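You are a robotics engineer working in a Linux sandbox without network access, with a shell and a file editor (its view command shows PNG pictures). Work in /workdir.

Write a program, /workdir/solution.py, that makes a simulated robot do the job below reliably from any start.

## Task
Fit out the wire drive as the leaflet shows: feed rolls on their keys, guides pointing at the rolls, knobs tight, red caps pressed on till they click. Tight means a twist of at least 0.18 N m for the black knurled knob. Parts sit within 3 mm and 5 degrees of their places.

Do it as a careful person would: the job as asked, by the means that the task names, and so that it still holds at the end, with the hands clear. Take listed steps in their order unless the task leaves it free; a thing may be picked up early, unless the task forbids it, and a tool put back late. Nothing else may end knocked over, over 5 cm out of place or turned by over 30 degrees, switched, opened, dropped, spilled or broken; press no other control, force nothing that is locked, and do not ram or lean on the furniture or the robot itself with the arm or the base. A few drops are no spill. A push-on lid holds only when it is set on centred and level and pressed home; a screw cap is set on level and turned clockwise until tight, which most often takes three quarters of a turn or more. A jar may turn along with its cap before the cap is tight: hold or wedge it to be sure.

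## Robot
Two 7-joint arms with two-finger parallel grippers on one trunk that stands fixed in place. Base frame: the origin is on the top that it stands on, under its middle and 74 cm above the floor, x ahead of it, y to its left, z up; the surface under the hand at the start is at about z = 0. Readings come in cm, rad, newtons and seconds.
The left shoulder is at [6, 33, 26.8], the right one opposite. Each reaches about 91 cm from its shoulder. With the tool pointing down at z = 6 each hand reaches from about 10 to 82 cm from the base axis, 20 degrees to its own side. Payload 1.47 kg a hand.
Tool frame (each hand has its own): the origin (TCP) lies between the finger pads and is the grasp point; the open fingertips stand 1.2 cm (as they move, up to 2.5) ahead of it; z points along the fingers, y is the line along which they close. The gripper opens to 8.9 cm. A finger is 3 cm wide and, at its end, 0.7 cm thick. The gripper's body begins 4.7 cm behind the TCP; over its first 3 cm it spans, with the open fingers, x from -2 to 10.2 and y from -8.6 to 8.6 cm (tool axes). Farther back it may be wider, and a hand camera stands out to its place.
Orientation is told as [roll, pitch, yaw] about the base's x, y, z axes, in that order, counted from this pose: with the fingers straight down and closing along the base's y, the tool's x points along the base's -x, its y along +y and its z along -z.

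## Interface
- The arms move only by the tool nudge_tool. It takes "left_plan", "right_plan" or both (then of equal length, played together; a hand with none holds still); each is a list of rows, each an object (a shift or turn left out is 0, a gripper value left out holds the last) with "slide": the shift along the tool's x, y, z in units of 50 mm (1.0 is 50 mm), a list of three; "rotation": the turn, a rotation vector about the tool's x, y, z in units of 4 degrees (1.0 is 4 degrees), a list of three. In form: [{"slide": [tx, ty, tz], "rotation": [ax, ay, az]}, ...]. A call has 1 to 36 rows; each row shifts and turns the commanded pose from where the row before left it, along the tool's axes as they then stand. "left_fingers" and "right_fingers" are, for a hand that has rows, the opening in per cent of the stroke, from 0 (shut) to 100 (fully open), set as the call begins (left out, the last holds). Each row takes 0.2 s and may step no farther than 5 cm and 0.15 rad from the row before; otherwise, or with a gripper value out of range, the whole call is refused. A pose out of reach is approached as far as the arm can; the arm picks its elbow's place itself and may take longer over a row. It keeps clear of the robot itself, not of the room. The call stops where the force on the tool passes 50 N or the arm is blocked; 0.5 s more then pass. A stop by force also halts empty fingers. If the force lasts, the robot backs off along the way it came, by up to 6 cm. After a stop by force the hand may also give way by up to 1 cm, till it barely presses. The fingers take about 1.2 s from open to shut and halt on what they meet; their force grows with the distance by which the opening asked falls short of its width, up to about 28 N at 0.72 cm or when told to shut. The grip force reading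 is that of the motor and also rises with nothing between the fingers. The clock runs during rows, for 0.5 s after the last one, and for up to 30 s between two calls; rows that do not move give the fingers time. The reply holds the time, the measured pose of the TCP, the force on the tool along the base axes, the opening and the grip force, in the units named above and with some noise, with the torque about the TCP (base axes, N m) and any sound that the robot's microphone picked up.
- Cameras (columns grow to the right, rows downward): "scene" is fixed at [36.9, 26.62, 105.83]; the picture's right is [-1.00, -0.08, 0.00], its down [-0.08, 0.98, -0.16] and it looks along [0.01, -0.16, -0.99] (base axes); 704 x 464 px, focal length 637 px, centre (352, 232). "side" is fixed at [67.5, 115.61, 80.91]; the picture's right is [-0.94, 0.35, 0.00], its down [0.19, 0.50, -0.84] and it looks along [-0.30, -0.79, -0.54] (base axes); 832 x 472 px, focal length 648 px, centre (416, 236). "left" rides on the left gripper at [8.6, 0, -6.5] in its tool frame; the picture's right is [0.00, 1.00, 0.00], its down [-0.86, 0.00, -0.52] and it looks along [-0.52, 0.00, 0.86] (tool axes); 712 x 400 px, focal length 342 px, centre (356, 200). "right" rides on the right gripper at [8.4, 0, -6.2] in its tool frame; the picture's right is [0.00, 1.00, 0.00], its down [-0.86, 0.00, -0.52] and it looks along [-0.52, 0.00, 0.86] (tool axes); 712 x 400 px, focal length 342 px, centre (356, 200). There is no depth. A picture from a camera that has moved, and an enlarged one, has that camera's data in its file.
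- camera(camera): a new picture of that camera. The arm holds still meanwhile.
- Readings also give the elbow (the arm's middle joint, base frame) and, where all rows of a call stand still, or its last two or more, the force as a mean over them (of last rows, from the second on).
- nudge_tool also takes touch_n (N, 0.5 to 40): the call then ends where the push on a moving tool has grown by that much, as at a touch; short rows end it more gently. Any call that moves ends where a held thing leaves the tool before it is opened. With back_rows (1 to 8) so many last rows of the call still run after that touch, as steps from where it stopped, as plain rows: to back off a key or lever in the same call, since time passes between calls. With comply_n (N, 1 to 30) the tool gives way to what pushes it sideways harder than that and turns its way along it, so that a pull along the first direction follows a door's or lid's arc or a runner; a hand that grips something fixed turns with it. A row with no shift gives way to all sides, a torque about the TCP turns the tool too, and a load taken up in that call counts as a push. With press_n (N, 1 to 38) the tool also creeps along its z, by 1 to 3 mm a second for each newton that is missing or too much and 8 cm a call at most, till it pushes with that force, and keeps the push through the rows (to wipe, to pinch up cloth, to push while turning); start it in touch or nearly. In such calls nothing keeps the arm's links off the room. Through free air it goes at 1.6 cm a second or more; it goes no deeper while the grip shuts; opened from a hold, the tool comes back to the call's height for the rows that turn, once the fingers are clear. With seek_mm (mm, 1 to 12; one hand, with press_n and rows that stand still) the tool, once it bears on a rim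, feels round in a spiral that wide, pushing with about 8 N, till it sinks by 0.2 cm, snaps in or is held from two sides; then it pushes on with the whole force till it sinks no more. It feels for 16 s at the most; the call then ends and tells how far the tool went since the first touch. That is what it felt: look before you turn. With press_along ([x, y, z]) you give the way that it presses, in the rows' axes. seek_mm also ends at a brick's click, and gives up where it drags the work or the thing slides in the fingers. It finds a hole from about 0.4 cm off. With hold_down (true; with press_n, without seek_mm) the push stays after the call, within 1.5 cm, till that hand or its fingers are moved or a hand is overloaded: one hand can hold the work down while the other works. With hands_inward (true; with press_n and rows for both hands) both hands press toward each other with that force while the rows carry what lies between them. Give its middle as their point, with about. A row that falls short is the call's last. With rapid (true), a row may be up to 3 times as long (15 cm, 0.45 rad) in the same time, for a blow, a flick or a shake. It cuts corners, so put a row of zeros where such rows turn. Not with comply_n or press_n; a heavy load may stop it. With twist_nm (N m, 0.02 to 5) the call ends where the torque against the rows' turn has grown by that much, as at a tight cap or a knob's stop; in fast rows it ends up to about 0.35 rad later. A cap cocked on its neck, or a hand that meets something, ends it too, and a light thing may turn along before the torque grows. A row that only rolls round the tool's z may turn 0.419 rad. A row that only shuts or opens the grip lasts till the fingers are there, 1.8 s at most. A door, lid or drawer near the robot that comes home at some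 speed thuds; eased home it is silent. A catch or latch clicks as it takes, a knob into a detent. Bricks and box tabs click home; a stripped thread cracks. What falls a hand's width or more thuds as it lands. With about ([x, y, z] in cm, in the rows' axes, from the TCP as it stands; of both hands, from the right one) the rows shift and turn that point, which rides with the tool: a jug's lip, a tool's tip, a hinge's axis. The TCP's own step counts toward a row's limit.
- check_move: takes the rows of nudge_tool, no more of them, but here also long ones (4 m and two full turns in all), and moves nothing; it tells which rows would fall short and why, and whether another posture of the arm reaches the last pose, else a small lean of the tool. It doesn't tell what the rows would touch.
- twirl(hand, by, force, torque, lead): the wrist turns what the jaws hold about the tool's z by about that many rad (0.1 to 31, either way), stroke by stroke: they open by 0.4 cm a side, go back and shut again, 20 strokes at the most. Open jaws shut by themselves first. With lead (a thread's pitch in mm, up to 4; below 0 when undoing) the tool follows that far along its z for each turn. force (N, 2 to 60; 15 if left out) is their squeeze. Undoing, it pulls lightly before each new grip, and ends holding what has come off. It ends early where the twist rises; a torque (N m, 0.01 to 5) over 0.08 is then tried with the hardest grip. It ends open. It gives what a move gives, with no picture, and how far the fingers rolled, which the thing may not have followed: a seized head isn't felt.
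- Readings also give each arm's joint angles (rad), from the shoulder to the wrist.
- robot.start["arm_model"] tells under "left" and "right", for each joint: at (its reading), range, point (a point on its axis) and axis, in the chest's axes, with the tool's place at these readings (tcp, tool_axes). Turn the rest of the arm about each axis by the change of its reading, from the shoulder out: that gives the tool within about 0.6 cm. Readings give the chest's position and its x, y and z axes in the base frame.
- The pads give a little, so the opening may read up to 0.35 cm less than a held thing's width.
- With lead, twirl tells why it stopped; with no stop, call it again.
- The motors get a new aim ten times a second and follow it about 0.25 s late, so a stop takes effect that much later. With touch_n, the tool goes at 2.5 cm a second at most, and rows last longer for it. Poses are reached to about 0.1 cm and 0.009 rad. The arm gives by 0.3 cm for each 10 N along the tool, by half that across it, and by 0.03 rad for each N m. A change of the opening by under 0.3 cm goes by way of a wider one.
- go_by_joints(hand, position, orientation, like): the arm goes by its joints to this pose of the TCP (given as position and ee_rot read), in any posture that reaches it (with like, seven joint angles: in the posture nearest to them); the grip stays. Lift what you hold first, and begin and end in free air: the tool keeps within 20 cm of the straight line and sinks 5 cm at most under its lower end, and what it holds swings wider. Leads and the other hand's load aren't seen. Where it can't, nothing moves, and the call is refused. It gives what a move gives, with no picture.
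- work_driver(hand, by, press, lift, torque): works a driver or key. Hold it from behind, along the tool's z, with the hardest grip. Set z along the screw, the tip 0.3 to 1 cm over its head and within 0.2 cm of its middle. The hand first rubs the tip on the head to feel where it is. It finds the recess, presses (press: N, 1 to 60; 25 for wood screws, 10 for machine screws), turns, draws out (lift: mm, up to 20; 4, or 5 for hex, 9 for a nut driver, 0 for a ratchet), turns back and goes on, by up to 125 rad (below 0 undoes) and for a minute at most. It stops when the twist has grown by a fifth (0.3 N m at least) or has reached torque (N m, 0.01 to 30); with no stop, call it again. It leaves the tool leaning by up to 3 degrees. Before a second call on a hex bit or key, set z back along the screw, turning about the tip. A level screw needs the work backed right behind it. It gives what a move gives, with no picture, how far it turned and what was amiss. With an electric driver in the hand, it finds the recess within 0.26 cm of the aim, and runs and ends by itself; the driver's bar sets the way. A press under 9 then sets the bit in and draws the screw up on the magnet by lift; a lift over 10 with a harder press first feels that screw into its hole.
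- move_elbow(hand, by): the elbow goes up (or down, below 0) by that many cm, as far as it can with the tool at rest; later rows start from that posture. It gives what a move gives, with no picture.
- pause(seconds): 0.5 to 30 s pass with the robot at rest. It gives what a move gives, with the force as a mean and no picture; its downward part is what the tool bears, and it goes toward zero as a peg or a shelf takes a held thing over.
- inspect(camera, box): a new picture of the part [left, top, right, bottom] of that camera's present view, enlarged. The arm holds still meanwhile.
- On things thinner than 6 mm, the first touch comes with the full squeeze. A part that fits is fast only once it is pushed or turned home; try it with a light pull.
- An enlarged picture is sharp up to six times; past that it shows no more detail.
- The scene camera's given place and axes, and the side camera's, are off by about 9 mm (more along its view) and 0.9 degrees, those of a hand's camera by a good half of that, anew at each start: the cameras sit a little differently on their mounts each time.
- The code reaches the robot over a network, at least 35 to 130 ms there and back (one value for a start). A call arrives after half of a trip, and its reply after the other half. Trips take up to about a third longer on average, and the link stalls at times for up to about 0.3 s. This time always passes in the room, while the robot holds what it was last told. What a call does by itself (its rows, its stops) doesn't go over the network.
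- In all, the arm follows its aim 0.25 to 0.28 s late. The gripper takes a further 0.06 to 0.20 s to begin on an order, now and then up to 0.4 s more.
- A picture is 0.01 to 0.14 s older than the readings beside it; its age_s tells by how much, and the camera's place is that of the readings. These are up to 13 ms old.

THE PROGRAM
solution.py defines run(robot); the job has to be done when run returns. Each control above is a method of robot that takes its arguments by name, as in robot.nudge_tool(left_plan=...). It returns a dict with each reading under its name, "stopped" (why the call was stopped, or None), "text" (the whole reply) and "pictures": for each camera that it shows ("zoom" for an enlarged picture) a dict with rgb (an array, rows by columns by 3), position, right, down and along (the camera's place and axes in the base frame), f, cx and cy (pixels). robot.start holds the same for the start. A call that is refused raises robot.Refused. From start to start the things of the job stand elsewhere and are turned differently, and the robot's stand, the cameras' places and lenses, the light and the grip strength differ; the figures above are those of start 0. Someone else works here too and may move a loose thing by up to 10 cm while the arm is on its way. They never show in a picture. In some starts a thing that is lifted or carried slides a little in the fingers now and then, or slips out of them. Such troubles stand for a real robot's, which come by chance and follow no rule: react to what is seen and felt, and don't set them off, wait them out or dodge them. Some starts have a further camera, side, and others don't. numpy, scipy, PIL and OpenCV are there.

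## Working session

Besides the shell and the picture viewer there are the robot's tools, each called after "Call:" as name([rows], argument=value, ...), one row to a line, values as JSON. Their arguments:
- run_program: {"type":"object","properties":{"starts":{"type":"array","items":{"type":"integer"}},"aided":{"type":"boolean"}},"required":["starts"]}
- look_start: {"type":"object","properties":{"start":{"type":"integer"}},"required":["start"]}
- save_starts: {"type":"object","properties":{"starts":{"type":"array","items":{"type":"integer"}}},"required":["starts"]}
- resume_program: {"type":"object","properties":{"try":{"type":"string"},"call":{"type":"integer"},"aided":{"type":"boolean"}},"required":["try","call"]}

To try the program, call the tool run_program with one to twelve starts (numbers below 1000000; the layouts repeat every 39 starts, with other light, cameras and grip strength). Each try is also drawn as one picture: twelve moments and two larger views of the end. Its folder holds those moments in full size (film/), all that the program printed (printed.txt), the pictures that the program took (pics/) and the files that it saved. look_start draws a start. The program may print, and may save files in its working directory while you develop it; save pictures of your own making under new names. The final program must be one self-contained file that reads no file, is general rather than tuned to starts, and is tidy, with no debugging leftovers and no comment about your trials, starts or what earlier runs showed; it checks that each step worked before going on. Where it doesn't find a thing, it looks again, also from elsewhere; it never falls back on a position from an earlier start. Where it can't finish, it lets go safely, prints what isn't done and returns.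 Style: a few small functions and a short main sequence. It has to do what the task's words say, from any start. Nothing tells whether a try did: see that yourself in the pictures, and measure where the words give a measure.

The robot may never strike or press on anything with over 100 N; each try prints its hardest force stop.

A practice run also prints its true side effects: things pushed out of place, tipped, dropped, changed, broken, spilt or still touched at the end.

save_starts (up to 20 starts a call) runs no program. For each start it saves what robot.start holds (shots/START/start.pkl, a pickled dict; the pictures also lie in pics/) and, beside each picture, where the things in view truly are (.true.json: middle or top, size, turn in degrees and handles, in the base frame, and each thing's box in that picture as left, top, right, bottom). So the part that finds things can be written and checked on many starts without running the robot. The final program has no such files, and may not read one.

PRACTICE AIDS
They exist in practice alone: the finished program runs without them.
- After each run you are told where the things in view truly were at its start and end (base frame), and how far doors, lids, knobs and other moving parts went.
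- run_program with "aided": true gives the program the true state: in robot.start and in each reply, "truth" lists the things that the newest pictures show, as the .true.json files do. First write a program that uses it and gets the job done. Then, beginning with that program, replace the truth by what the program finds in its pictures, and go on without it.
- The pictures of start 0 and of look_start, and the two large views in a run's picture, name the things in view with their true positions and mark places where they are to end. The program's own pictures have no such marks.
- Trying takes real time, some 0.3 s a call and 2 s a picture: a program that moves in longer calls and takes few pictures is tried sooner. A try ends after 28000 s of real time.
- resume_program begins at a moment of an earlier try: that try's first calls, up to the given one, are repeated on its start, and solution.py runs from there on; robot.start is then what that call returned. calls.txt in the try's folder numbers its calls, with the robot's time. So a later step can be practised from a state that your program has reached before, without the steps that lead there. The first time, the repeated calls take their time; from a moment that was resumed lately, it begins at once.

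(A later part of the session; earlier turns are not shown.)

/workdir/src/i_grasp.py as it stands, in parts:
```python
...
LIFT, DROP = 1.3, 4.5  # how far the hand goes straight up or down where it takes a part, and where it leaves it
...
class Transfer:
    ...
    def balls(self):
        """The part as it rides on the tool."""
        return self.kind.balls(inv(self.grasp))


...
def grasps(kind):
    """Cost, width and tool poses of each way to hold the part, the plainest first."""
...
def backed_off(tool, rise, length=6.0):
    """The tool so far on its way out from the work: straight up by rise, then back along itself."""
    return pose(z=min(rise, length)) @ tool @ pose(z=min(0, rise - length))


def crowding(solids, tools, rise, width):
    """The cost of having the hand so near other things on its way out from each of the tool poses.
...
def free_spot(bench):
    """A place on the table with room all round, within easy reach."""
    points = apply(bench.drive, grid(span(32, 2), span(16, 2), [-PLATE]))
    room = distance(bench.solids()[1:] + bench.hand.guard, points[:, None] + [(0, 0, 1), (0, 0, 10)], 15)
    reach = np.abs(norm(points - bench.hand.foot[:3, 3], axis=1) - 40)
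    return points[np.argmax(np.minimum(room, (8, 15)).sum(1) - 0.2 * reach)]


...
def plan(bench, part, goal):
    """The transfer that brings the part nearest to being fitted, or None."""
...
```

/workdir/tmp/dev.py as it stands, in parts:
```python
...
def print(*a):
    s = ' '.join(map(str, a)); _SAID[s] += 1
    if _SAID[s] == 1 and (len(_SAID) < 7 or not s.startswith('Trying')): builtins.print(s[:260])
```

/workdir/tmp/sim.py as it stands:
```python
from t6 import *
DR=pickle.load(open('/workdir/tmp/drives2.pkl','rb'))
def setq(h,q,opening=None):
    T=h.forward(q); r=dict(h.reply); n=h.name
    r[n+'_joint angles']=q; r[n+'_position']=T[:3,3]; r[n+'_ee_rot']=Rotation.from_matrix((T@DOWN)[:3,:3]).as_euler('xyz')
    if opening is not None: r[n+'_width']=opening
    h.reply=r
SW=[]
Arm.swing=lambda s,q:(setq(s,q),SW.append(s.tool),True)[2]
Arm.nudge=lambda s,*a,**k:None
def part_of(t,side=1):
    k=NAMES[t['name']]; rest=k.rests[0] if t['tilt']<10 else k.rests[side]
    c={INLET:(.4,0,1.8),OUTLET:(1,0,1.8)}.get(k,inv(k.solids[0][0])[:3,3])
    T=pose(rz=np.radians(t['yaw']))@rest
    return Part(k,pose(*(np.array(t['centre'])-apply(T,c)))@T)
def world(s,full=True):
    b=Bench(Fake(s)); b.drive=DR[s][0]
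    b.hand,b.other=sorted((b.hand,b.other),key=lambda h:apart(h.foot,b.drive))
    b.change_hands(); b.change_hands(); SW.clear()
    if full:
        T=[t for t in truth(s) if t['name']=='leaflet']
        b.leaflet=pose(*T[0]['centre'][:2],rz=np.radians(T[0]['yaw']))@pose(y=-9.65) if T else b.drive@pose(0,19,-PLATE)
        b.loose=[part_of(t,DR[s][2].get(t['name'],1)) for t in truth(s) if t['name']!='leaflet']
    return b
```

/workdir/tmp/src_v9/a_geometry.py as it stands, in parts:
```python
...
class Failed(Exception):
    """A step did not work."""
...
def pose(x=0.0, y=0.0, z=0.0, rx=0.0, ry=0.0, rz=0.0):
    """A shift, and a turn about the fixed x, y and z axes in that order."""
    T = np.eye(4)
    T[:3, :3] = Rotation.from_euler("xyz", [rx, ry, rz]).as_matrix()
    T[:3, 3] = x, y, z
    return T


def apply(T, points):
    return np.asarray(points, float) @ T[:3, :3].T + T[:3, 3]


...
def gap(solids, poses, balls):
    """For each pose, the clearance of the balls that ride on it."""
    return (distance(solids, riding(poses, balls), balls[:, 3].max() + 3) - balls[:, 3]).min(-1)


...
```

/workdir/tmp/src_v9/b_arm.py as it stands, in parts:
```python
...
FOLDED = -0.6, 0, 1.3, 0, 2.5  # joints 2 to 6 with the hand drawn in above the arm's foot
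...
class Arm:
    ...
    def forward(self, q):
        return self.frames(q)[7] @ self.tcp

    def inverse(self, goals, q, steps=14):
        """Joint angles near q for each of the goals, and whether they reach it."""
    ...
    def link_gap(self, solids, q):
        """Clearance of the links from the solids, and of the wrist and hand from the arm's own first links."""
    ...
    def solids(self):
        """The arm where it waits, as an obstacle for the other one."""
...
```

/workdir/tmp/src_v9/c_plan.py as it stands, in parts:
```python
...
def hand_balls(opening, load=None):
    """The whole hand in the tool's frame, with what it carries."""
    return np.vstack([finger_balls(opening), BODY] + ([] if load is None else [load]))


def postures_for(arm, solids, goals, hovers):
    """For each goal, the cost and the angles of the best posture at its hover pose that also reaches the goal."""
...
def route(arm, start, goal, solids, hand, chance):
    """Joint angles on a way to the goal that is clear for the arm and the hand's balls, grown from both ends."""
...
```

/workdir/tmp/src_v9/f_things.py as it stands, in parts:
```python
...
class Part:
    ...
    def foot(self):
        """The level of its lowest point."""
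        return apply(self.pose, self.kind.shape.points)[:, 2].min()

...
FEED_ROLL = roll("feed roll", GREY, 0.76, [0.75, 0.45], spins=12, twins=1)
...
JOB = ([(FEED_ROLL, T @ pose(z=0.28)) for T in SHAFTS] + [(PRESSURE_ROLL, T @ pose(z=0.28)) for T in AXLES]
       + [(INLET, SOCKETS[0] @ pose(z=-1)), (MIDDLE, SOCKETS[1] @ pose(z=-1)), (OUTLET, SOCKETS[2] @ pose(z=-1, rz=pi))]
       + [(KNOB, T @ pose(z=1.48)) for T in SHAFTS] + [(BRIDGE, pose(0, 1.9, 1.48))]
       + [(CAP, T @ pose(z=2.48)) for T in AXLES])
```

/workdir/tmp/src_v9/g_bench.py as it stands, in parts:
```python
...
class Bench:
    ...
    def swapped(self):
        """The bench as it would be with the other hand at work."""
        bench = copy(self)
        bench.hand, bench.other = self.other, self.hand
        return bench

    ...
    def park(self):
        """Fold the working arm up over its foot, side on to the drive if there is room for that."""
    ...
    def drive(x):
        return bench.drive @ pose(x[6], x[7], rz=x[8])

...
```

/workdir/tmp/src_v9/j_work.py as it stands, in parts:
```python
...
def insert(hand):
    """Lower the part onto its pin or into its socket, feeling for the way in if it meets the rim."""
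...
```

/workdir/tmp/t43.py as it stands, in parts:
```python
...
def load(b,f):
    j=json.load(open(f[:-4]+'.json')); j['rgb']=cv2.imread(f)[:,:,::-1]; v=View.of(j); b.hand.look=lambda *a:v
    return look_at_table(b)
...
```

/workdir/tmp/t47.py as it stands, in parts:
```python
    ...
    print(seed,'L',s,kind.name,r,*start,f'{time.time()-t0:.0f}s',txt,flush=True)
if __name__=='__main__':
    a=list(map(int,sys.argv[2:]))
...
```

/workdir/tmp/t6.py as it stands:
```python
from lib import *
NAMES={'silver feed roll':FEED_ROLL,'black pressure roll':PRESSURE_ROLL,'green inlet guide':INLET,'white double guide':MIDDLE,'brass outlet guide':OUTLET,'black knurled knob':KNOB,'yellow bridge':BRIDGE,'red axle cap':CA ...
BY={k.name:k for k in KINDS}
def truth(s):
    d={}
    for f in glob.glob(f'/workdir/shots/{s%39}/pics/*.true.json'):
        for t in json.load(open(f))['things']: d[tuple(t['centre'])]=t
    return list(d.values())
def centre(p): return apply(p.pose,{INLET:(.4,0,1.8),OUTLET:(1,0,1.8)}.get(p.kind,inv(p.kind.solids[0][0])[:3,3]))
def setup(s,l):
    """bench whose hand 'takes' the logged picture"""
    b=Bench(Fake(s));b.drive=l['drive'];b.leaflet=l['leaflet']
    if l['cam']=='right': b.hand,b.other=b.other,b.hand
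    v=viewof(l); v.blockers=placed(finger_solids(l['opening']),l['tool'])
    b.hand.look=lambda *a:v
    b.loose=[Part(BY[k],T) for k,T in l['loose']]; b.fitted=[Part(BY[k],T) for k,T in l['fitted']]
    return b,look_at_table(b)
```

Call:
run_program(starts=[1036,1037,1038,1039,1040,1041,1042,1043,1044,1045,1046,1047])

```text
start 1036: the program ran to its end; ended at 1127 s after 490 calls; force stops 0; side effects: none; picture: runs/041_start1036/film.png
truly, at the start (base frame, cm): silver feed roll middle [15.9, -19.7, 0.6], turned 132.0 degrees; black pressure roll middle [38.5, -4.3, 0.6], turned -130.0 degrees; silver feed roll middle [8.8, 2.0, 0.6], turned 123.0 degrees; black pressure roll middle [26.5, -1.1, 0.6], turned -110.0 degrees; yellow bridge middle [29.1, 15.7, 0.5], turned -36.0 degrees; green inlet guide middle [35.9, -25.2, 1.8], turned 128.0 degrees; white double guide middle [29.8, -36.6, 1.8], turned 18.0 degrees; brass outlet guide middle [44.4, -36.5, 1.8], turned 97.0 degrees; black knurled knob middle [9.7, -19.7, 1.3], turned -94.0 degrees; red axle cap middle [36.1, -31.3, 0.8], turned -27.0 degrees; black knurled knob middle [23.8, -37.1, 1.3], turned -171.0 degrees; red axle cap middle [27.2, -42.5, 0.8], turned 26.0 degrees; leaflet middle [58.5, -27.9, 13.3], turned -92.0 degrees
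truly, at the end (base frame, cm): silver feed roll middle [24.6, -23.4, 8.7], turned -119.0 degrees; black pressure roll middle [28.4, -23.4, 8.7], turned -101.0 degrees; silver feed roll middle [24.6, -16.6, 8.7], turned 179.0 degrees; black pressure roll middle [28.4, -16.6, 8.7], turned -75.0 degrees; yellow bridge middle [28.4, -20.0, 9.8], turned -90.0 degrees; green inlet guide middle [26.5, -12.6, 8.6], turned -90.0 degrees; white double guide middle [26.5, -20.0, 8.6], turned 90.0 degrees; brass outlet guide middle [26.5, -26.8, 8.6], turned 90.0 degrees; black knurled knob middle [24.6, -23.4, 10.6], turned 69.0 degrees; red axle cap middle [28.4, -16.6, 11.1], turned -12.0 degrees; black knurled knob middle [24.6, -16.6, 10.6], turned 82.0 degrees; red axle cap middle [28.4, -23.4, 11.1], turned 72.0 degrees
The drive is fitted out.

start 1037: the program ran to its end; ended at 1032 s after 468 calls; force stops 0; side effects: none; picture: runs/041_start1037/film.png
truly, at the start (base frame, cm): silver feed roll middle [13.9, -24.0, 0.6], turned -153.0 degrees; black pressure roll middle [27.8, -7.0, 0.6], turned -15.0 degrees; silver feed roll middle [16.1, -16.2, 0.6], turned -87.0 degrees; black pressure roll middle [14.6, -2.7, 0.6], turned -79.0 degrees; yellow bridge middle [28.3, -35.4, 0.5], turned -154.0 degrees; green inlet guide middle [40.2, -36.2, 1.8], turned -43.0 degrees; white double guide middle [47.4, -27.8, 1.8], turned 167.0 degrees; brass outlet guide middle [56.3, -48.8, 1.8], turned 73.0 degrees; black knurled knob middle [22.2, -44.4, 1.3], turned -176.0 degrees; red axle cap middle [36.4, -38.7, 0.8], turned -171.0 degrees; black knurled knob middle [35.4, -50.3, 1.3], turned 145.0 degrees; red axle cap middle [43.2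, -47.0, 0.8], turned 148.0 degrees; leaflet middle [41.6, 0.8, 13.3], turned -48.0 degrees
truly, at the end (base frame, cm): silver feed roll middle [33.9, -27.4, 8.7], turned -73.0 degrees; black pressure roll middle [36.6, -24.8, 8.7], turned -75.0 degrees; silver feed roll middle [29.1, -22.6, 8.7], turned -137.0 degrees; black pressure roll middle [31.8, -19.9, 8.7], turned -49.0 degrees; yellow bridge middle [34.2, -22.3, 9.8], turned -45.0 degrees; green inlet guide middle [27.6, -18.5, 8.6], turned -45.0 degrees; white double guide middle [32.8, -23.7, 8.6], turned 135.0 degrees; brass outlet guide middle [37.7, -28.5, 8.6], turned 135.0 degrees; black knurled knob middle [33.9, -27.4, 10.6], turned -58.0 degrees; red axle cap middle [36.6, -24.8, 11.1], turned -172.0 degrees; black knurled knob middle [29.1, -22.6, 10.6], turned 171.0 degrees; red axle cap middle [31.8, -19.9, 11.1], turned -167.0 degrees
The drive is fitted out.

start 1038: the program ran to its end; ended at 1081 s after 470 calls; force stops 0; side effects: none; picture: runs/041_start1038/film.png
truly, at the start (base frame, cm): silver feed roll middle [17.2, -21.9, 0.6], turned -97.0 degrees; black pressure roll middle [15.5, -12.2, 0.6], turned -44.0 degrees; silver feed roll middle [5.9, -18.5, 0.6], turned 175.0 degrees; black pressure roll middle [19.6, -3.3, 0.6], turned -6.0 degrees; yellow bridge middle [30.7, -3.9, 0.5], turned 52.0 degrees; green inlet guide middle [48.9, -27.1, 1.8], turned 60.0 degrees; white double guide middle [56.8, -25.3, 1.8], turned -119.0 degrees; brass outlet guide middle [60.9, -33.3, 1.8], turned -108.0 degrees; black knurled knob middle [49.6, -45.7, 1.3], turned -106.0 degrees; red axle cap middle [38.4, -37.2, 0.8], turned -115.0 degrees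; black knurled knob middle [25.5, -45.2, 1.3], turned -136.0 degrees; red axle cap middle [38.6, -48.1, 0.8], turned -80.0 degrees; leaflet middle [55.6, -2.8, 13.3], turned -43.0 degrees
truly, at the end (base frame, cm): silver feed roll middle [33.9, -27.5, 8.7], turned -76.0 degrees; black pressure roll middle [31.8, -20.0, 8.7], turned -29.0 degrees; silver feed roll middle [29.1, -22.6, 8.7], turned -136.0 degrees; black pressure roll middle [36.6, -24.8, 8.7], turned -6.0 degrees; yellow bridge middle [34.2, -22.4, 9.8], turned 135.0 degrees; green inlet guide middle [27.6, -18.5, 8.6], turned -45.0 degrees; white double guide middle [32.9, -23.7, 8.6], turned -45.0 degrees; brass outlet guide middle [37.7, -28.5, 8.6], turned 135.0 degrees; black knurled knob middle [29.1, -22.6, 10.6], turned -97.0 degrees; red axle cap middle [31.8, -19.9, 11.1], turned 5.0 degrees; black knurled knob middle [33.9, -27.4, 10.6], turned -7.0 degrees; red axle cap middle [36.7, -24.7, 11.2], turned -50.0 degrees
Trying again: there is no clear way for the left arm.
The drive is fitted out.

start 1039: the program ran to its end; ended at 1262 s after 566 calls; force stops 0; side effects: none; picture: runs/041_start1039/film.png
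truly, at the start (base frame, cm): silver feed roll middle [17.9, -18.0, 0.6], turned -18.0 degrees; black pressure roll middle [38.9, -13.0, 0.6], turned -116.0 degrees; silver feed roll middle [30.9, 6.3, 0.6], turned 66.0 degrees; black pressure roll middle [26.2, -6.6, 0.6], turned -61.0 degrees; yellow bridge middle [10.2, -16.5, 0.5], turned 95.0 degrees; green inlet guide middle [36.0, -32.2, 1.8], turned -107.0 degrees; white double guide middle [39.0, -48.2, 1.8], turned 7.0 degrees; brass outlet guide middle [34.5, -44.0, 2.0], turned 0.0 degrees; black knurled knob middle [15.7, -32.0, 1.3], turned 143.0 degrees; red axle cap middle [40.7, -23.4, 0.8], turned -51.0 degrees; black knurled knob middle [16.8, -49.6, 1.3], turned 42.0 degrees; red axle cap middle [28.3, -33.9, 0.8], turned -71.0 degrees; leaflet middle [55.9, -33.5, 13.3], turned -84.0 degrees
truly, at the end (base frame, cm): silver feed roll middle [24.6, -23.4, 8.7], turned -116.0 degrees; black pressure roll middle [28.4, -23.4, 8.7], turned 172.0 degrees; silver feed roll middle [24.6, -16.6, 8.7], turned 179.0 degrees; black pressure roll middle [28.4, -16.6, 8.7], turned 44.0 degrees; yellow bridge middle [28.4, -20.0, 9.8], turned 90.0 degrees; green inlet guide middle [26.5, -12.6, 8.6], turned -90.0 degrees; white double guide middle [26.5, -20.0, 8.6], turned 90.0 degrees; brass outlet guide middle [26.5, -26.8, 8.6], turned 90.0 degrees; black knurled knob middle [24.6, -23.4, 10.6], turned -46.0 degrees; red axle cap middle [28.4, -23.4, 11.1], turned 38.0 degrees; black knurled knob middle [24.6, -16.6, 10.6], turned -7.0 degrees; red axle cap middle [28.4, -16.6, 11.1], turned 94.0 degrees
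Trying again: the right arm did not arrive (stopped (right hand): the held thing left the tool; the commanded pose is now the measured one).
The drive is fitted out.

start 1040: the program ran to its end; ended at 940 s after 438 calls; force stops 0; side effects: none; picture: runs/041_start1040/film.png
truly, at the start (base frame, cm): silver feed roll middle [31.3, 34.1, 0.6], turned -75.0 degrees; black pressure roll middle [47.9, 24.2, 0.6], turned 176.0 degrees; silver feed roll middle [38.2, 49.5, 0.6], turned 164.0 degrees; black pressure roll middle [51.8, 33.9, 0.6], turned -48.0 degrees; yellow bridge middle [55.5, 41.2, 0.5], turned 133.0 degrees; green inlet guide middle [33.4, 4.5, 1.8], turned 58.0 degrees; white double guide middle [27.5, 11.3, 1.8], turned 179.0 degrees; brass outlet guide middle [21.0, -7.0, 1.8], turned -179.0 degrees; black knurled knob middle [19.0, 27.6, 1.3], turned 62.0 degrees; red axle cap middle [17.3, 19.2, 0.8], turned -136.0 degrees; black knurled knob middle [10.4, 5.6, 1.3], turned -2.0 degrees; red axle cap middle [17.4, 0.7, 0.8], turned -115.0 degrees; leaflet middle [59.8, 7.5, 13.3], turned -133.0 degrees
truly, at the end (base frame, cm): silver feed roll middle [29.1, 22.7, 8.7], turned -165.0 degrees; black pressure roll middle [36.6, 24.8, 8.7], turned 131.0 degrees; silver feed roll middle [33.9, 27.5, 8.7], turned 135.0 degrees; black pressure roll middle [31.8, 20.0, 8.7], turned -81.0 degrees; yellow bridge middle [34.2, 22.3, 9.8], turned 45.0 degrees; green inlet guide middle [38.1, 28.9, 8.6], turned -135.0 degrees; white double guide middle [32.8, 23.7, 8.6], turned -135.0 degrees; brass outlet guide middle [28.0, 18.9, 8.6], turned 45.0 degrees; black knurled knob middle [29.1, 22.6, 10.6], turned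 -13.0 degrees; red axle cap middle [31.8, 20.0, 11.2], turned 104.0 degrees; black knurled knob middle [33.9, 27.4, 10.6], turned 36.0 degrees; red axle cap middle [36.6, 24.8, 11.1], turned -39.0 degrees
The drive is fitted out.

start 1041: the program ran to its end; ended at 908 s after 407 calls; force stops 0; side effects: none; picture: runs/041_start1041/film.png
truly, at the start (base frame, cm): silver feed roll middle [28.6, -25.6, 0.6], turned -76.0 degrees; black pressure roll middle [28.0, -0.3, 0.6], turned -135.0 degrees; silver feed roll middle [2.4, -11.9, 0.6], turned -100.0 degrees; black pressure roll middle [12.9, -2.7, 0.6], turned 174.0 degrees; yellow bridge middle [40.3, 1.6, 0.5], turned 130.0 degrees; green inlet guide middle [47.9, -7.0, 1.8], turned -2.0 degrees; white double guide middle [52.2, -17.2, 1.8], turned 58.0 degrees; brass outlet guide middle [58.6, -32.8, 1.8], turned 26.0 degrees; black knurled knob middle [32.8, -37.4, 1.3], turned -146.0 degrees; red axle cap middle [42.0, -29.1, 0.8], turned 76.0 degrees; black knurled knob middle [27.4, -43.2, 1.3], turned 15.0 degrees; red axle cap middle [49.8, -35.2, 0.8], turned -64.0 degrees; leaflet middle [57.0, 6.2, 13.3], turned -42.0 degrees
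truly, at the end (base frame, cm): silver feed roll middle [29.1, -15.5, 8.7], turned -136.0 degrees; black pressure roll middle [36.6, -17.7, 8.7], turned -120.0 degrees; silver feed roll middle [33.9, -20.4, 8.7], turned -74.0 degrees; black pressure roll middle [31.8, -12.9, 8.7], turned -171.0 degrees; yellow bridge middle [34.2, -15.3, 9.8], turned 135.0 degrees; green inlet guide middle [27.6, -11.4, 8.6], turned -45.0 degrees; white double guide middle [32.9, -16.6, 8.6], turned -45.0 degrees; brass outlet guide middle [37.7, -21.5, 8.6], turned 135.0 degrees; black knurled knob middle [29.1, -15.6, 10.6], turned 179.0 degrees; red axle cap middle [36.6, -17.7, 11.1], turned 120.0 degrees; black knurled knob middle [33.9, -20.4, 10.6], turned -81.0 degrees; red axle cap middle [31.8, -12.9, 11.1], turned 42.0 degrees
The drive is fitted out.

start 1042: the program ran to its end; ended at 987 s after 440 calls; force stops 0; side effects: none; picture: runs/041_start1042/film.png
truly, at the start (base frame, cm): silver feed roll middle [23.6, -13.7, 0.6], turned 179.0 degrees; black pressure roll middle [44.0, -19.1, 0.6], turned -85.0 degrees; silver feed roll middle [24.1, 6.5, 0.6], turned 90.0 degrees; black pressure roll middle [30.0, -0.4, 0.6], turned -108.0 degrees; yellow bridge middle [41.7, -7.0, 0.5], turned -36.0 degrees; green inlet guide middle [33.8, -39.3, 0.7], turned -136.0 degrees; white double guide middle [42.0, -58.5, 1.8], turned 127.0 degrees; brass outlet guide middle [43.7, -44.4, 1.8], turned -16.0 degrees; black knurled knob middle [23.5, -40.4, 1.3], turned 112.0 degrees; red axle cap middle [29.4, -43.8, 0.8], turned 127.0 degrees; black knurled knob middle [21.0, -46.6, 1.3], turned -90.0 degrees; red axle cap middle [30.3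, -49.8, 0.8], turned 138.0 degrees; leaflet middle [63.1, -32.8, 13.3], turned -82.0 degrees
truly, at the end (base frame, cm): silver feed roll middle [29.6, -21.6, 8.7], turned 180.0 degrees; black pressure roll middle [33.4, -21.6, 8.7], turned 36.0 degrees; silver feed roll middle [29.6, -28.4, 8.7], turned -118.0 degrees; black pressure roll middle [33.4, -28.4, 8.7], turned -109.0 degrees; yellow bridge middle [33.4, -25.0, 9.8], turned -90.0 degrees; green inlet guide middle [31.5, -17.6, 8.6], turned -88.0 degrees; white double guide middle [31.5, -25.0, 8.6], turned 90.0 degrees; brass outlet guide middle [31.5, -31.8, 8.6], turned 90.0 degrees; black knurled knob middle [29.6, -28.4, 10.6], turned -101.0 degrees; red axle cap middle [33.4, -21.6, 11.1], turned 157.0 degrees; black knurled knob middle [29.6, -21.6, 10.6], turned 124.0 degrees; red axle cap middle [33.4, -28.4, 11.1], turned -163.0 degrees
The drive is fitted out.

start 1043: the program ran to its end; ended at 1045 s after 484 calls; force stops 0; side effects: none; picture: runs/041_start1043/film.png
truly, at the start (base frame, cm): silver feed roll middle [28.1, -5.9, 0.6], turned 0.0 degrees; black pressure roll middle [34.7, -10.0, 0.6], turned -92.0 degrees; silver feed roll middle [8.8, -14.9, 0.6], turned -153.0 degrees; black pressure roll middle [19.9, -13.1, 0.6], turned -100.0 degrees; yellow bridge middle [35.7, 1.9, 0.5], turned 17.0 degrees; green inlet guide middle [43.9, -45.3, 0.7], turned 52.0 degrees; white double guide middle [31.2, -52.4, 1.8], turned 81.0 degrees; brass outlet guide middle [42.2, -60.9, 1.8], turned -42.0 degrees; black knurled knob middle [21.3, -27.7, 1.3], turned 108.0 degrees; red axle cap middle [20.7, -35.6, 0.8], turned -27.0 degrees; black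 knurled knob middle [20.9, -43.7, 1.3], turned 163.0 degrees; red axle cap middle [43.3, -53.2, 0.8], turned 24.0 degrees; leaflet middle [57.8, -33.7, 13.3], turned -89.0 degrees
truly, at the end (base frame, cm): silver feed roll middle [29.6, -21.6, 8.7], turned 179.0 degrees; black pressure roll middle [33.4, -21.6, 8.7], turned -166.0 degrees; silver feed roll middle [29.6, -28.4, 8.7], turned -118.0 degrees; black pressure roll middle [33.4, -28.4, 8.7], turned -70.0 degrees; yellow bridge middle [33.4, -25.0, 9.8], turned -90.0 degrees; green inlet guide middle [31.5, -17.6, 8.6], turned -89.0 degrees; white double guide middle [31.5, -25.0, 8.6], turned 90.0 degrees; brass outlet guide middle [31.5, -31.8, 8.6], turned 90.0 degrees; black knurled knob middle [29.6, -28.4, 10.6], turned -153.0 degrees; red axle cap middle [33.4, -28.4, 11.1], turned -27.0 degrees; black knurled knob middle [29.6, -21.6, 10.6], turned 7.0 degrees; red axle cap middle [33.4, -21.6, 11.1], turned 126.0 degrees
Trying again: the green guide is not where it was seen.
The drive is fitted out.

start 1044: the program ran to its end; ended at 942 s after 425 calls; force stops 0; side effects: none; picture: runs/041_start1044/film.png
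truly, at the start (base frame, cm): silver feed roll middle [38.8, 42.2, 0.6], turned -91.0 degrees; black pressure roll middle [50.0, 19.7, 0.6], turned 1.0 degrees; silver feed roll middle [51.2, 45.2, 0.6], turned -66.0 degrees; black pressure roll middle [48.9, 30.8, 0.6], turned -114.0 degrees; yellow bridge middle [22.1, 32.7, 0.5], turned 5.0 degrees; green inlet guide middle [46.8, 9.3, 1.8], turned 131.0 degrees; white double guide middle [25.7, 4.2, 1.8], turned -51.0 degrees; brass outlet guide middle [18.0, -7.5, 0.7], turned 86.0 degrees; black knurled knob middle [21.6, 17.1, 1.3], turned 122.0 degrees; red axle cap middle [34.8, 0.3, 0.8], turned -8.0 degrees; black knurled knob middle [16.4, 9.5, 1.3], turned -157.0 degrees; red axle cap middle [14.4, -2.2, 0.8], turned -99.0 degrees; leaflet middle [59.2, -3.5, 13.3], turned -140.0 degrees
truly, at the end (base frame, cm): silver feed roll middle [34.0, 20.4, 8.7], turned 133.0 degrees; black pressure roll middle [36.6, 17.7, 8.7], turned -29.0 degrees; silver feed roll middle [29.2, 15.6, 8.7], turned -164.0 degrees; black pressure roll middle [31.8, 12.9, 8.7], turned -164.0 degrees; yellow bridge middle [34.2, 15.3, 9.8], turned 45.0 degrees; green inlet guide middle [38.1, 21.9, 8.6], turned -135.0 degrees; white double guide middle [32.8, 16.6, 8.6], turned 45.0 degrees; brass outlet guide middle [28.1, 11.9, 8.6], turned 45.0 degrees; black knurled knob middle [29.1, 15.6, 10.6], turned 13.0 degrees; red axle cap middle [36.6, 17.7, 11.2], turned -48.0 degrees; black knurled knob middle [33.9, 20.4, 10.6], turned -151.0 degrees; red axle cap middle [31.8, 12.9, 11.1], turned -115.0 degrees
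The drive is fitted out.

start 1045: the program ran to its end; ended at 231 s after 151 calls; force stops 0; side effects: drive feed is still touched; picture: runs/041_start1045/film.png
truly, at the start (base frame, cm): silver feed roll middle [12.5, -9.9, 0.6], turned -127.0 degrees; black pressure roll middle [25.9, 1.1, 0.6], turned 101.0 degrees; silver feed roll middle [-5.9, 6.0, 0.6], turned 99.0 degrees; black pressure roll middle [16.2, 6.8, 0.6], turned 36.0 degrees; yellow bridge middle [8.4, 11.8, 0.5], turned 0.0 degrees; green inlet guide middle [42.4, -15.6, 2.0], turned 45.0 degrees; white double guide middle [44.9, -18.7, 2.0], turned 45.0 degrees; brass outlet guide middle [49.6, -18.9, 1.8], turned -161.0 degrees; black knurled knob middle [23.2, -38.0, 1.3], turned 63.0 degrees; red axle cap middle [30.0, -29.7, 0.8], turned 120.0 degrees; black knurled knob middle [29.4, -22.6, 1.3], turned 88.0 degrees; red axle cap middle [37.2, -28.7, 0.8], turned -11.0 degrees; leaflet middle [47.1, 10.9, 13.3], turned -60.0 degrees
truly, at the end (base frame, cm): silver feed roll middle [12.6, -9.8, 19.5], turned -127.0 degrees; black pressure roll middle [25.9, 1.1, 0.6], turned 101.0 degrees; silver feed roll middle [-5.9, 6.0, 0.6], turned 99.0 degrees; black pressure roll middle [16.2, 6.8, 0.6], turned 36.0 degrees; yellow bridge middle [8.4, 11.8, 0.5], turned 0.0 degrees; green inlet guide middle [42.4, -15.6, 2.0], turned 45.0 degrees; white double guide middle [44.9, -18.7, 2.0], turned 45.0 degrees; brass outlet guide middle [49.6, -18.9, 1.8], turned -161.0 degrees; black knurled knob middle [23.2, -38.0, 1.3], turned 63.0 degrees; red axle cap middle [30.0, -29.7, 0.8], turned 120.0 degrees; black knurled knob middle [29.4, -22.6, 1.3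], turned 88.0 degrees; red axle cap middle [37.2, -28.7, 0.8], turned -11.0 degrees; leaflet middle [47.1, 10.9, 13.3], turned -60.0 degrees
Trying again: there is no clear way for the left arm.
Trying again: there is nowhere to put the feed roll down.
Trying again: there is nowhere to put the feed roll down.
Trying again: there is nowhere to put the feed roll down.
Trying again: there is nowhere to put the feed roll down.
Trying again: there is nowhere to put the feed roll down.
Trying again: there is nowhere to put the feed roll down.
Trying again: there is nowhere to put the feed roll down.
Trying again: there is nowhere to put the feed roll down.
Trying again: there is nowhere to put the feed roll down.
Trying again: there is nowhere to put the feed roll down.
Trying again: there is nowhere to put the feed roll down.
Trying again: there is nowhere to put the feed roll down.
Trying again: there is nowhere to put the feed roll down.
Trying again: there is nowhere to put the feed roll down.
Trying again: there is nowhere to put the feed roll down.
Stopped: the feed roll could not be fitted. Not fitted: feed roll, feed roll, pressure roll, pressure roll, green guide, white guide, brass guide, knob, knob, bridge, cap, cap.
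The hand is not clear: there is nowhere to put the feed roll down.

start 1046: the program ran to its end; ended at 1116 s after 536 calls; force stops 0; side effects: none; picture: runs/041_start1046/film.png
truly, at the start (base frame, cm): silver feed roll middle [21.2, 37.5, 0.6], turned 130.0 degrees; black pressure roll middle [52.1, 32.6, 0.6], turned -120.0 degrees; silver feed roll middle [44.0, 48.6, 0.6], turned -51.0 degrees; black pressure roll middle [46.7, 39.9, 0.6], turned -157.0 degrees; yellow bridge middle [54.6, 48.1, 0.5], turned -39.0 degrees; green inlet guide middle [28.2, -2.8, 1.8], turned -132.0 degrees; white double guide middle [14.8, -0.1, 1.8], turned -47.0 degrees; brass outlet guide middle [21.6, 1.1, 2.0], turned -45.0 degrees; black knurled knob middle [30.7, 33.0, 1.3], turned -96.0 degrees; red axle cap middle [21.5, 15.6, 0.8], turned -71.0 degrees; black knurled knob middle [3.5, 18.4, 1.3], turned 78.0 degrees; red axle cap middle [17.1, 17.7, 0.8], turned 23.0 degrees; leaflet middle [57.9, 5.0, 13.3], turned -142.0 degrees
truly, at the end (base frame, cm): silver feed roll middle [29.1, 22.6, 8.7], turned -164.0 degrees; black pressure roll middle [36.6, 24.8, 8.7], turned -90.0 degrees; silver feed roll middle [33.9, 27.4, 8.7], turned 134.0 degrees; black pressure roll middle [31.8, 20.0, 8.7], turned -157.0 degrees; yellow bridge middle [34.2, 22.4, 9.8], turned 45.0 degrees; green inlet guide middle [38.1, 28.9, 8.6], turned -135.0 degrees; white double guide middle [32.9, 23.7, 8.6], turned 45.0 degrees; brass outlet guide middle [28.1, 18.9, 8.6], turned 45.0 degrees; black knurled knob middle [33.9, 27.4, 10.6], turned -148.0 degrees; red axle cap middle [31.8, 19.9, 11.2], turned -145.0 degrees; black knurled knob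 middle [29.1, 22.6, 10.6], turned -152.0 degrees; red axle cap middle [36.6, 24.8, 11.1], turned -111.0 degrees
Looking again: there is no clear way for the right arm.
Trying again: the fingers did not get the feed roll.
The drive is fitted out.

start 1047: the program ran to its end; ended at 1159 s after 545 calls; force stops 0; side effects: none; picture: runs/041_start1047/film.png
truly, at the start (base frame, cm): silver feed roll middle [21.0, -9.4, 0.6], turned -135.0 degrees; black pressure roll middle [35.4, -5.8, 0.6], turned -135.0 degrees; silver feed roll middle [25.2, 5.4, 0.6], turned 92.0 degrees; black pressure roll middle [25.9, -1.9, 0.6], turned 177.0 degrees; yellow bridge middle [37.2, 4.2, 0.5], turned -101.0 degrees; green inlet guide middle [40.9, -37.4, 0.7], turned 123.0 degrees; white double guide middle [38.5, -45.0, 2.0], turned 0.0 degrees; brass outlet guide middle [39.5, -49.0, 2.0], turned 0.0 degrees; black knurled knob middle [23.6, -33.5, 1.3], turned -87.0 degrees; red axle cap middle [27.0, -41.3, 0.8], turned -169.0 degrees; black knurled knob middle [8.3, -43.9, 1.3], turned -97.0 degrees; red axle cap middle [32.7, -41.5, 0.8], turned 133.0 degrees; leaflet middle [54.7, -20.3, 13.3], turned -89.0 degrees
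truly, at the end (base frame, cm): silver feed roll middle [29.6, -21.6, 8.7], turned 180.0 degrees; black pressure roll middle [33.4, -28.4, 8.7], turned -149.0 degrees; silver feed roll middle [29.6, -28.4, 8.7], turned -119.0 degrees; black pressure roll middle [33.4, -21.6, 8.7], turned 147.0 degrees; yellow bridge middle [33.4, -25.0, 9.8], turned 90.0 degrees; green inlet guide middle [31.5, -17.6, 8.6], turned -89.0 degrees; white double guide middle [31.5, -25.0, 8.6], turned 90.0 degrees; brass outlet guide middle [31.5, -31.8, 8.6], turned 90.0 degrees; black knurled knob middle [29.6, -28.4, 10.6], turned -107.0 degrees; red axle cap middle [33.4, -28.4, 11.1], turned -137.0 degrees; black knurled knob middle [29.6, -21.6, 10.6], turned -178.0 degrees; red axle cap middle [33.4, -21.6, 11.1], turned -167.0 degrees
Trying again: the fingers did not get the feed roll.
Trying again: the feed roll is not where it was seen.
Trying again: the right hand did not arrive (stopped in row 2 (right hand): the held thing left the tool; the commanded pose is now the measured one).
The drive is fitted out.
```

```bash
cd /workdir; ls runs/041_start1045; tail -14 runs/041_start1045/calls.txt | cut -c1-420; cd tmp; export OMP_NUM_THREADS=1; python3 - <<'E'
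from sim import *
b=world(31)
for bb in (b,b.swapped()):
    s=free_spot(bb); print(bb.hand.name,s,norm(s-bb.hand.foot[:3,3]),apply(inv(b.drive),s))
print(six(b.drive),six(b.leaflet),b.hand.foot[:3,3],b.other.foot[:3,3])
E
```

```text
calls.txt
film
film.png
pics
printed.txt
solution.py
138 208.6 s nudge_tool
139 210.3 s nudge_tool
140 212.1 s nudge_tool
141 213.8 s nudge_tool
142 215.5 s nudge_tool
143 217.2 s nudge_tool
144 219.0 s nudge_tool
145 220.7 s nudge_tool
146 222.4 s nudge_tool
147 224.3 s nudge_tool
148 226.0 s nudge_tool
149 227.7 s nudge_tool
150 229.1 s nudge_tool
151 230.8 s nudge_tool
right [ 38.715 -42.047  -0.   ] 33.93093863417652 [ 32.  -14.   -7.8]
left [21.516 17.284 -0.   ] 22.070915832958505 [-22.   16.   -7.8]
[ 25.862  -9.57    7.8     0.      0.    -44.78 ] [ 38.743   6.075   0.      0.      0.    -60.   ] [  6.01 -33.01   0.  ] [ 6.01 32.99  0.  ]
```

View /workdir/runs/041_start1045/film.png

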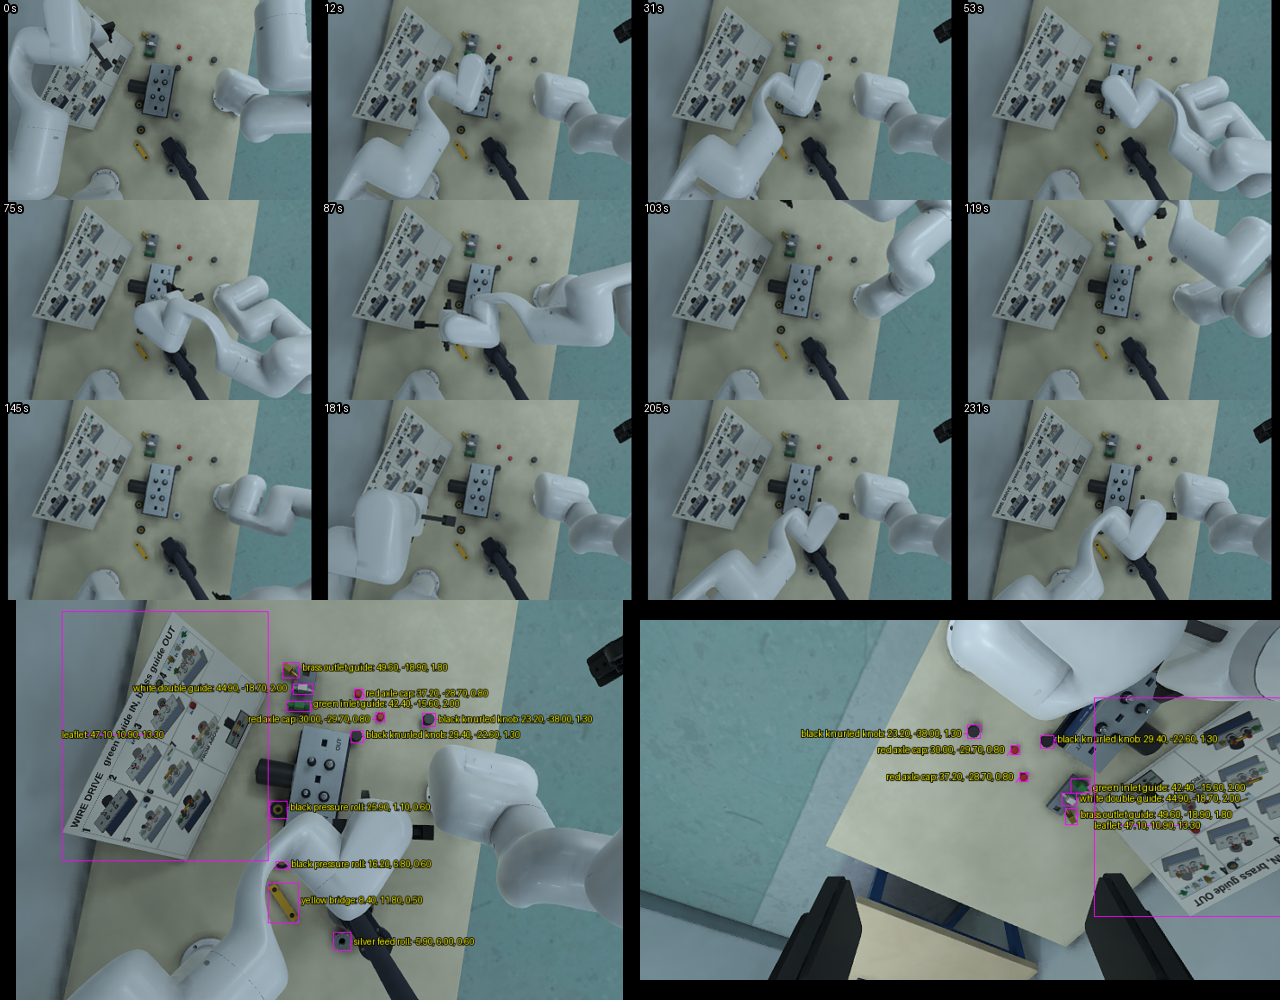

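```bash
cd /workdir/tmp; export OMP_NUM_THREADS=1; sed -n 112,137p ../runs/041_start1045/calls.txt | awk '{printf "%s:%s ", $2,substr($4,1,5)}'; echo; ls ../runs/041_start1045/pics | tail -4; cat > t54.py <<'E'
from sim import *
import warnings; warnings.simplefilter('ignore')
b=world(31); goal=b.drive@JOB[0][1]@pose(rz=-pi/2)
p=[p for p in b.loose if p.kind is FEED_ROLL and p.pose[0,3]>10][0]
for bb in (b,b.swapped()):
    tr=plan(bb,p,goal); h=bb.hand
    print(h.name,tr.cost,six(p.pose@tr.grasp),tr.pick,tr.place)
    sol=bb.solids(p); balls=hand_balls(tr.width,tr.balls())
    print([ (round(float(h.link_gap(sol,q)),2),round(float(gap(sol+h.guard,h.forward(q),balls)),2)) for q in (tr.pick,tr.place)])
    for i in range(8):
        t=time.time()
        try: w=route(h,tr.pick,tr.place,sol,balls,bb.chance); print(len(w),'%.1f'%(time.time()-t),end='; ')
        except Failed: print('fail %.1f'%(time.time()-t),end='; ')
    print()
E
python3 t54.py; f=$(ls ../runs/041_start1045/pics/*left.json | tail -1); cat $f | tr -d '\n ' | cut -c1-400
```

```text
164.1:go_by 166.5:go_by 169.1:go_by 171.6:go_by 173.4:go_by 175.9:go_by 177.5:nudge 179.4:go_by 181.0:go_by 182.6:go_by 184.1:go_by 185.0:nudge 185.2:camer 185.3:inspe 187.4:nudge 188.8:go_by 189.7:nudge 189.8:camer 190.0:inspe 192.8:nudge 194.7:nudge 196.4:nudge 197.9:nudge 199.3:nudge 205.1:nudge 206.8:nudge 
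152_left.json
152_left.png
153_zoom.json
153_zoom.png
right 5.407746217408446 [  12.154  -10.359    2.946 -180.     -14.324 -127.   ] [ 1.931 -0.44  -0.744  2.787 -0.258  0.947 -2.617] [ 2.311 -0.97  -1.147  2.466 -0.687  1.499 -2.275]
[(2.7, 1.72), (2.7, 3.0)]
3 0.1; 2 0.3; 2 0.4; 2 0.3; 2 0.4; 2 0.4; 2 0.3; 2 0.2; 
left 1.2346073758401304 [  12.5     -9.9      2.736 -180.       0.    -157.   ] [ 1.421  0.108  0.     2.361 -0.     0.673 -1.319] [ 1.201 -0.008  0.     2.232 -0.     0.918 -1.675]
[(2.7, 2.32), (2.7, 3.0)]
2 0.0; 2 0.0; 2 0.0; 2 0.0; 2 0.0; 2 0.0; 2 0.0; 2 0.0; 
{"position":[7.37,-16.75,15.23],"right":[-0.7983,0.6022,-0.0002],"down":[0.5147,0.6826,0.5189],"along":[0.3127,0.4142,-0.8549],"f":341.9,"cx":356.0,"cy":200.0,"age_s":0.037}
```

```bash
cd /workdir/tmp; export OMP_NUM_THREADS=1; cat > t55.py <<'E'
from sim import *
from multiprocessing import Pool
import warnings; warnings.simplefilter('ignore')
def problems(s):
    b=world(s); rng=np.random.default_rng(s)
    for h in (b.hand,b.other):
        h.parked=None; setq(h,np.array([rng.uniform(-2.8,2.8),*FOLDED,rng.uniform(-2,2)]))
    for _ in range(2):
        try: b.park()
        except Failed: pass
        b.hand,b.other=b.other,b.hand
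    for bb in (b,b.swapped()):
        h=bb.hand
        for p in b.loose:
            c,w,tools=grasps(p.kind)[0]; sol=bb.solids(p); T=p.pose@tools[::max(1,len(tools)//12)]
            ok=np.isfinite(crowding(sol+h.guard,T,LIFT,w))
            if not ok.any(): continue
            cost,q=postures_for(h,sol,T[ok],backed_off(T[ok],LIFT)); q=q[np.isfinite(cost)]
            G=b.drive@[x for k,x in JOB if k is p.kind][0]@tools; cost,g=postures_for(h,sol,G,backed_off(G,DROP)); g=g[np.isfinite(cost+crowding(sol+h.guard,G,DROP,w))]
            if len(q) and len(g):
                balls=hand_balls(w,p.kind.balls(inv(tools[0])))
                for i in rng.permutation(len(q))[:2]: yield h,q[i],g[rng.integers(len(g))],sol,balls
def work(s):
    out=[]
    for n,a in enumerate(problems(s)):
        if HARD and (s,n) not in HARD: continue
        for r in range(3 if HARD else 1):
            t=time.time()
            try: w=route(*a,np.random.default_rng(r)); w=np.array([a[1],*w]); z=a[0].forward(np.linspace(w[:-1],w[1:],6))[...,2,3].max()
            except Failed: z=np.nan
            out.append((s,n,time.time()-t,z))
    return out
HARD=pickle.load(open('hard.pkl','rb')) if sys.argv[1]=='hard' else None
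if __name__=='__main__':
    with Pool(2) as p: o=np.array(sum(p.map(work,sorted({s for s,_ in HARD}) if HARD else list(DR),1),[]))
    print(len(o),'fail',np.isnan(o[:,3]).sum(),'time',o[:,2].mean(),'z',np.nanmean(o[:,3]),Counter((int(a),int(b)) for a,b in o[np.isnan(o[:,3])][:,:2]).most_common(12))
    if sys.argv[1]=='make': pickle.dump({(int(a),int(b)) for a,b in o[(o[:,2]>1.0)][:,:2]},open('hard.pkl','wb')); print((o[:,2]>1).sum())
E
time python3 t55.py make
```

```text
1049 fail 2 time 0.07154478994974986 z 23.362494224018512 [((1, 7), 1), ((1, 32), 1)]
8
real	1m8.651s
user	2m14.389s
sys	0m0.193s
```

```bash
cd /workdir/tmp; export OMP_NUM_THREADS=1; sed -i 's/b=world(s); rng/b=world(s%39); rng/; s/else list(DR),1)/else [s+39*k for k in range(5) for s in DR],1)/' t55.py; time python3 t55.py make;  time python3 t55.py hard
```

```text
5311 fail 33 time 0.09079087240685628 z 23.227102526245893 [((1, 7), 1), ((1, 32), 1), ((39, 20), 1), ((44, 14), 1), ((44, 15), 1), ((45, 28), 1), ((48, 15), 1), ((48, 16), 1), ((48, 18), 1), ((48, 19), 1), ((53, 13), 1), ((53, 14), 1)]
69
Still running in the background as job /tmp/bash_jobs.1000/2e6e66f519ca (pid 4744).
real	6m31.461s
user	12m52.865s
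sys	0m0.296s
```

```bash
cd /workdir; export OMP_NUM_THREADS=1; tail -1 /tmp/bash_jobs.1000/2e6e66f519ca/stdout; python3 - <<'E'
import sys; sys.path.insert(0,'tmp'); from sub import sub
sub('c','''def route(arm, start, goal, solids, hand, chance):
    """Joint angles on a way to the goal that is clear for the arm and the hand's balls, grown from both ends."""
''','''def route(arm, start, goal, solids, hand, chance, margin=2.5):
    """Joint angles on a way to the goal that is clear for the arm and the hand's balls, grown from both ends."""
''')
sub('c','np.minimum(2.5, at_ends','np.minimum(margin, at_ends')
sub('c','''        if attempt % 4 < 2:
            return arm.inverse((pose(*chance.normal((0, 0, 6), 9)) @ T)[None], q)[0][0]
        return q + chance.normal(0, [0.6, 0.3, 0.4, 0.3, 0.4, 0.4, 0.8])
''','''        if attempt % 4 < 2:
            shift = chance.uniform(0.1, 1.3) * chance.normal((0, 0, 6), 9)
            return arm.inverse((pose(*shift) @ T @ pose(rz=chance.normal(0, 0.6)))[None], q)[0][0]
        return q + chance.uniform(0.3, 1.3) * chance.normal(0, [0.6, 0.3, 0.4, 0.3, 0.4, 0.4, 0.8])
''')
sub('c','''    raise Failed(f"there is no clear way''','''    if margin > 1.5:
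        return route(arm, start, goal, solids, hand, chance, 1.5)
    raise Failed(f"there is no clear way''')
E
cd tmp; time python3 t55.py hard
```

```text
207 fail 100 time 2.936010568038277 z 31.748233181990816 [((1, 7), 3), ((44, 14), 3), ((44, 15), 3), ((48, 15), 3), ((48, 16), 3), ((48, 18), 3), ((48, 19), 3), ((53, 13), 3), ((53, 14), 3), ((83, 14), 3), ((87, 15), 3), ((87, 18), 3)]
207 fail 25 time 4.3608840064726015 z 31.36184167628474 [((87, 15), 3), ((48, 16), 2), ((87, 16), 2), ((92, 14), 2), ((126, 15), 2), ((161, 14), 2), ((45, 26), 1), ((48, 15), 1), ((48, 19), 1), ((69, 17), 1), ((83, 15), 1), ((87, 19), 1)]
real	8m29.186s
user	15m57.785s
sys	0m0.254s
```

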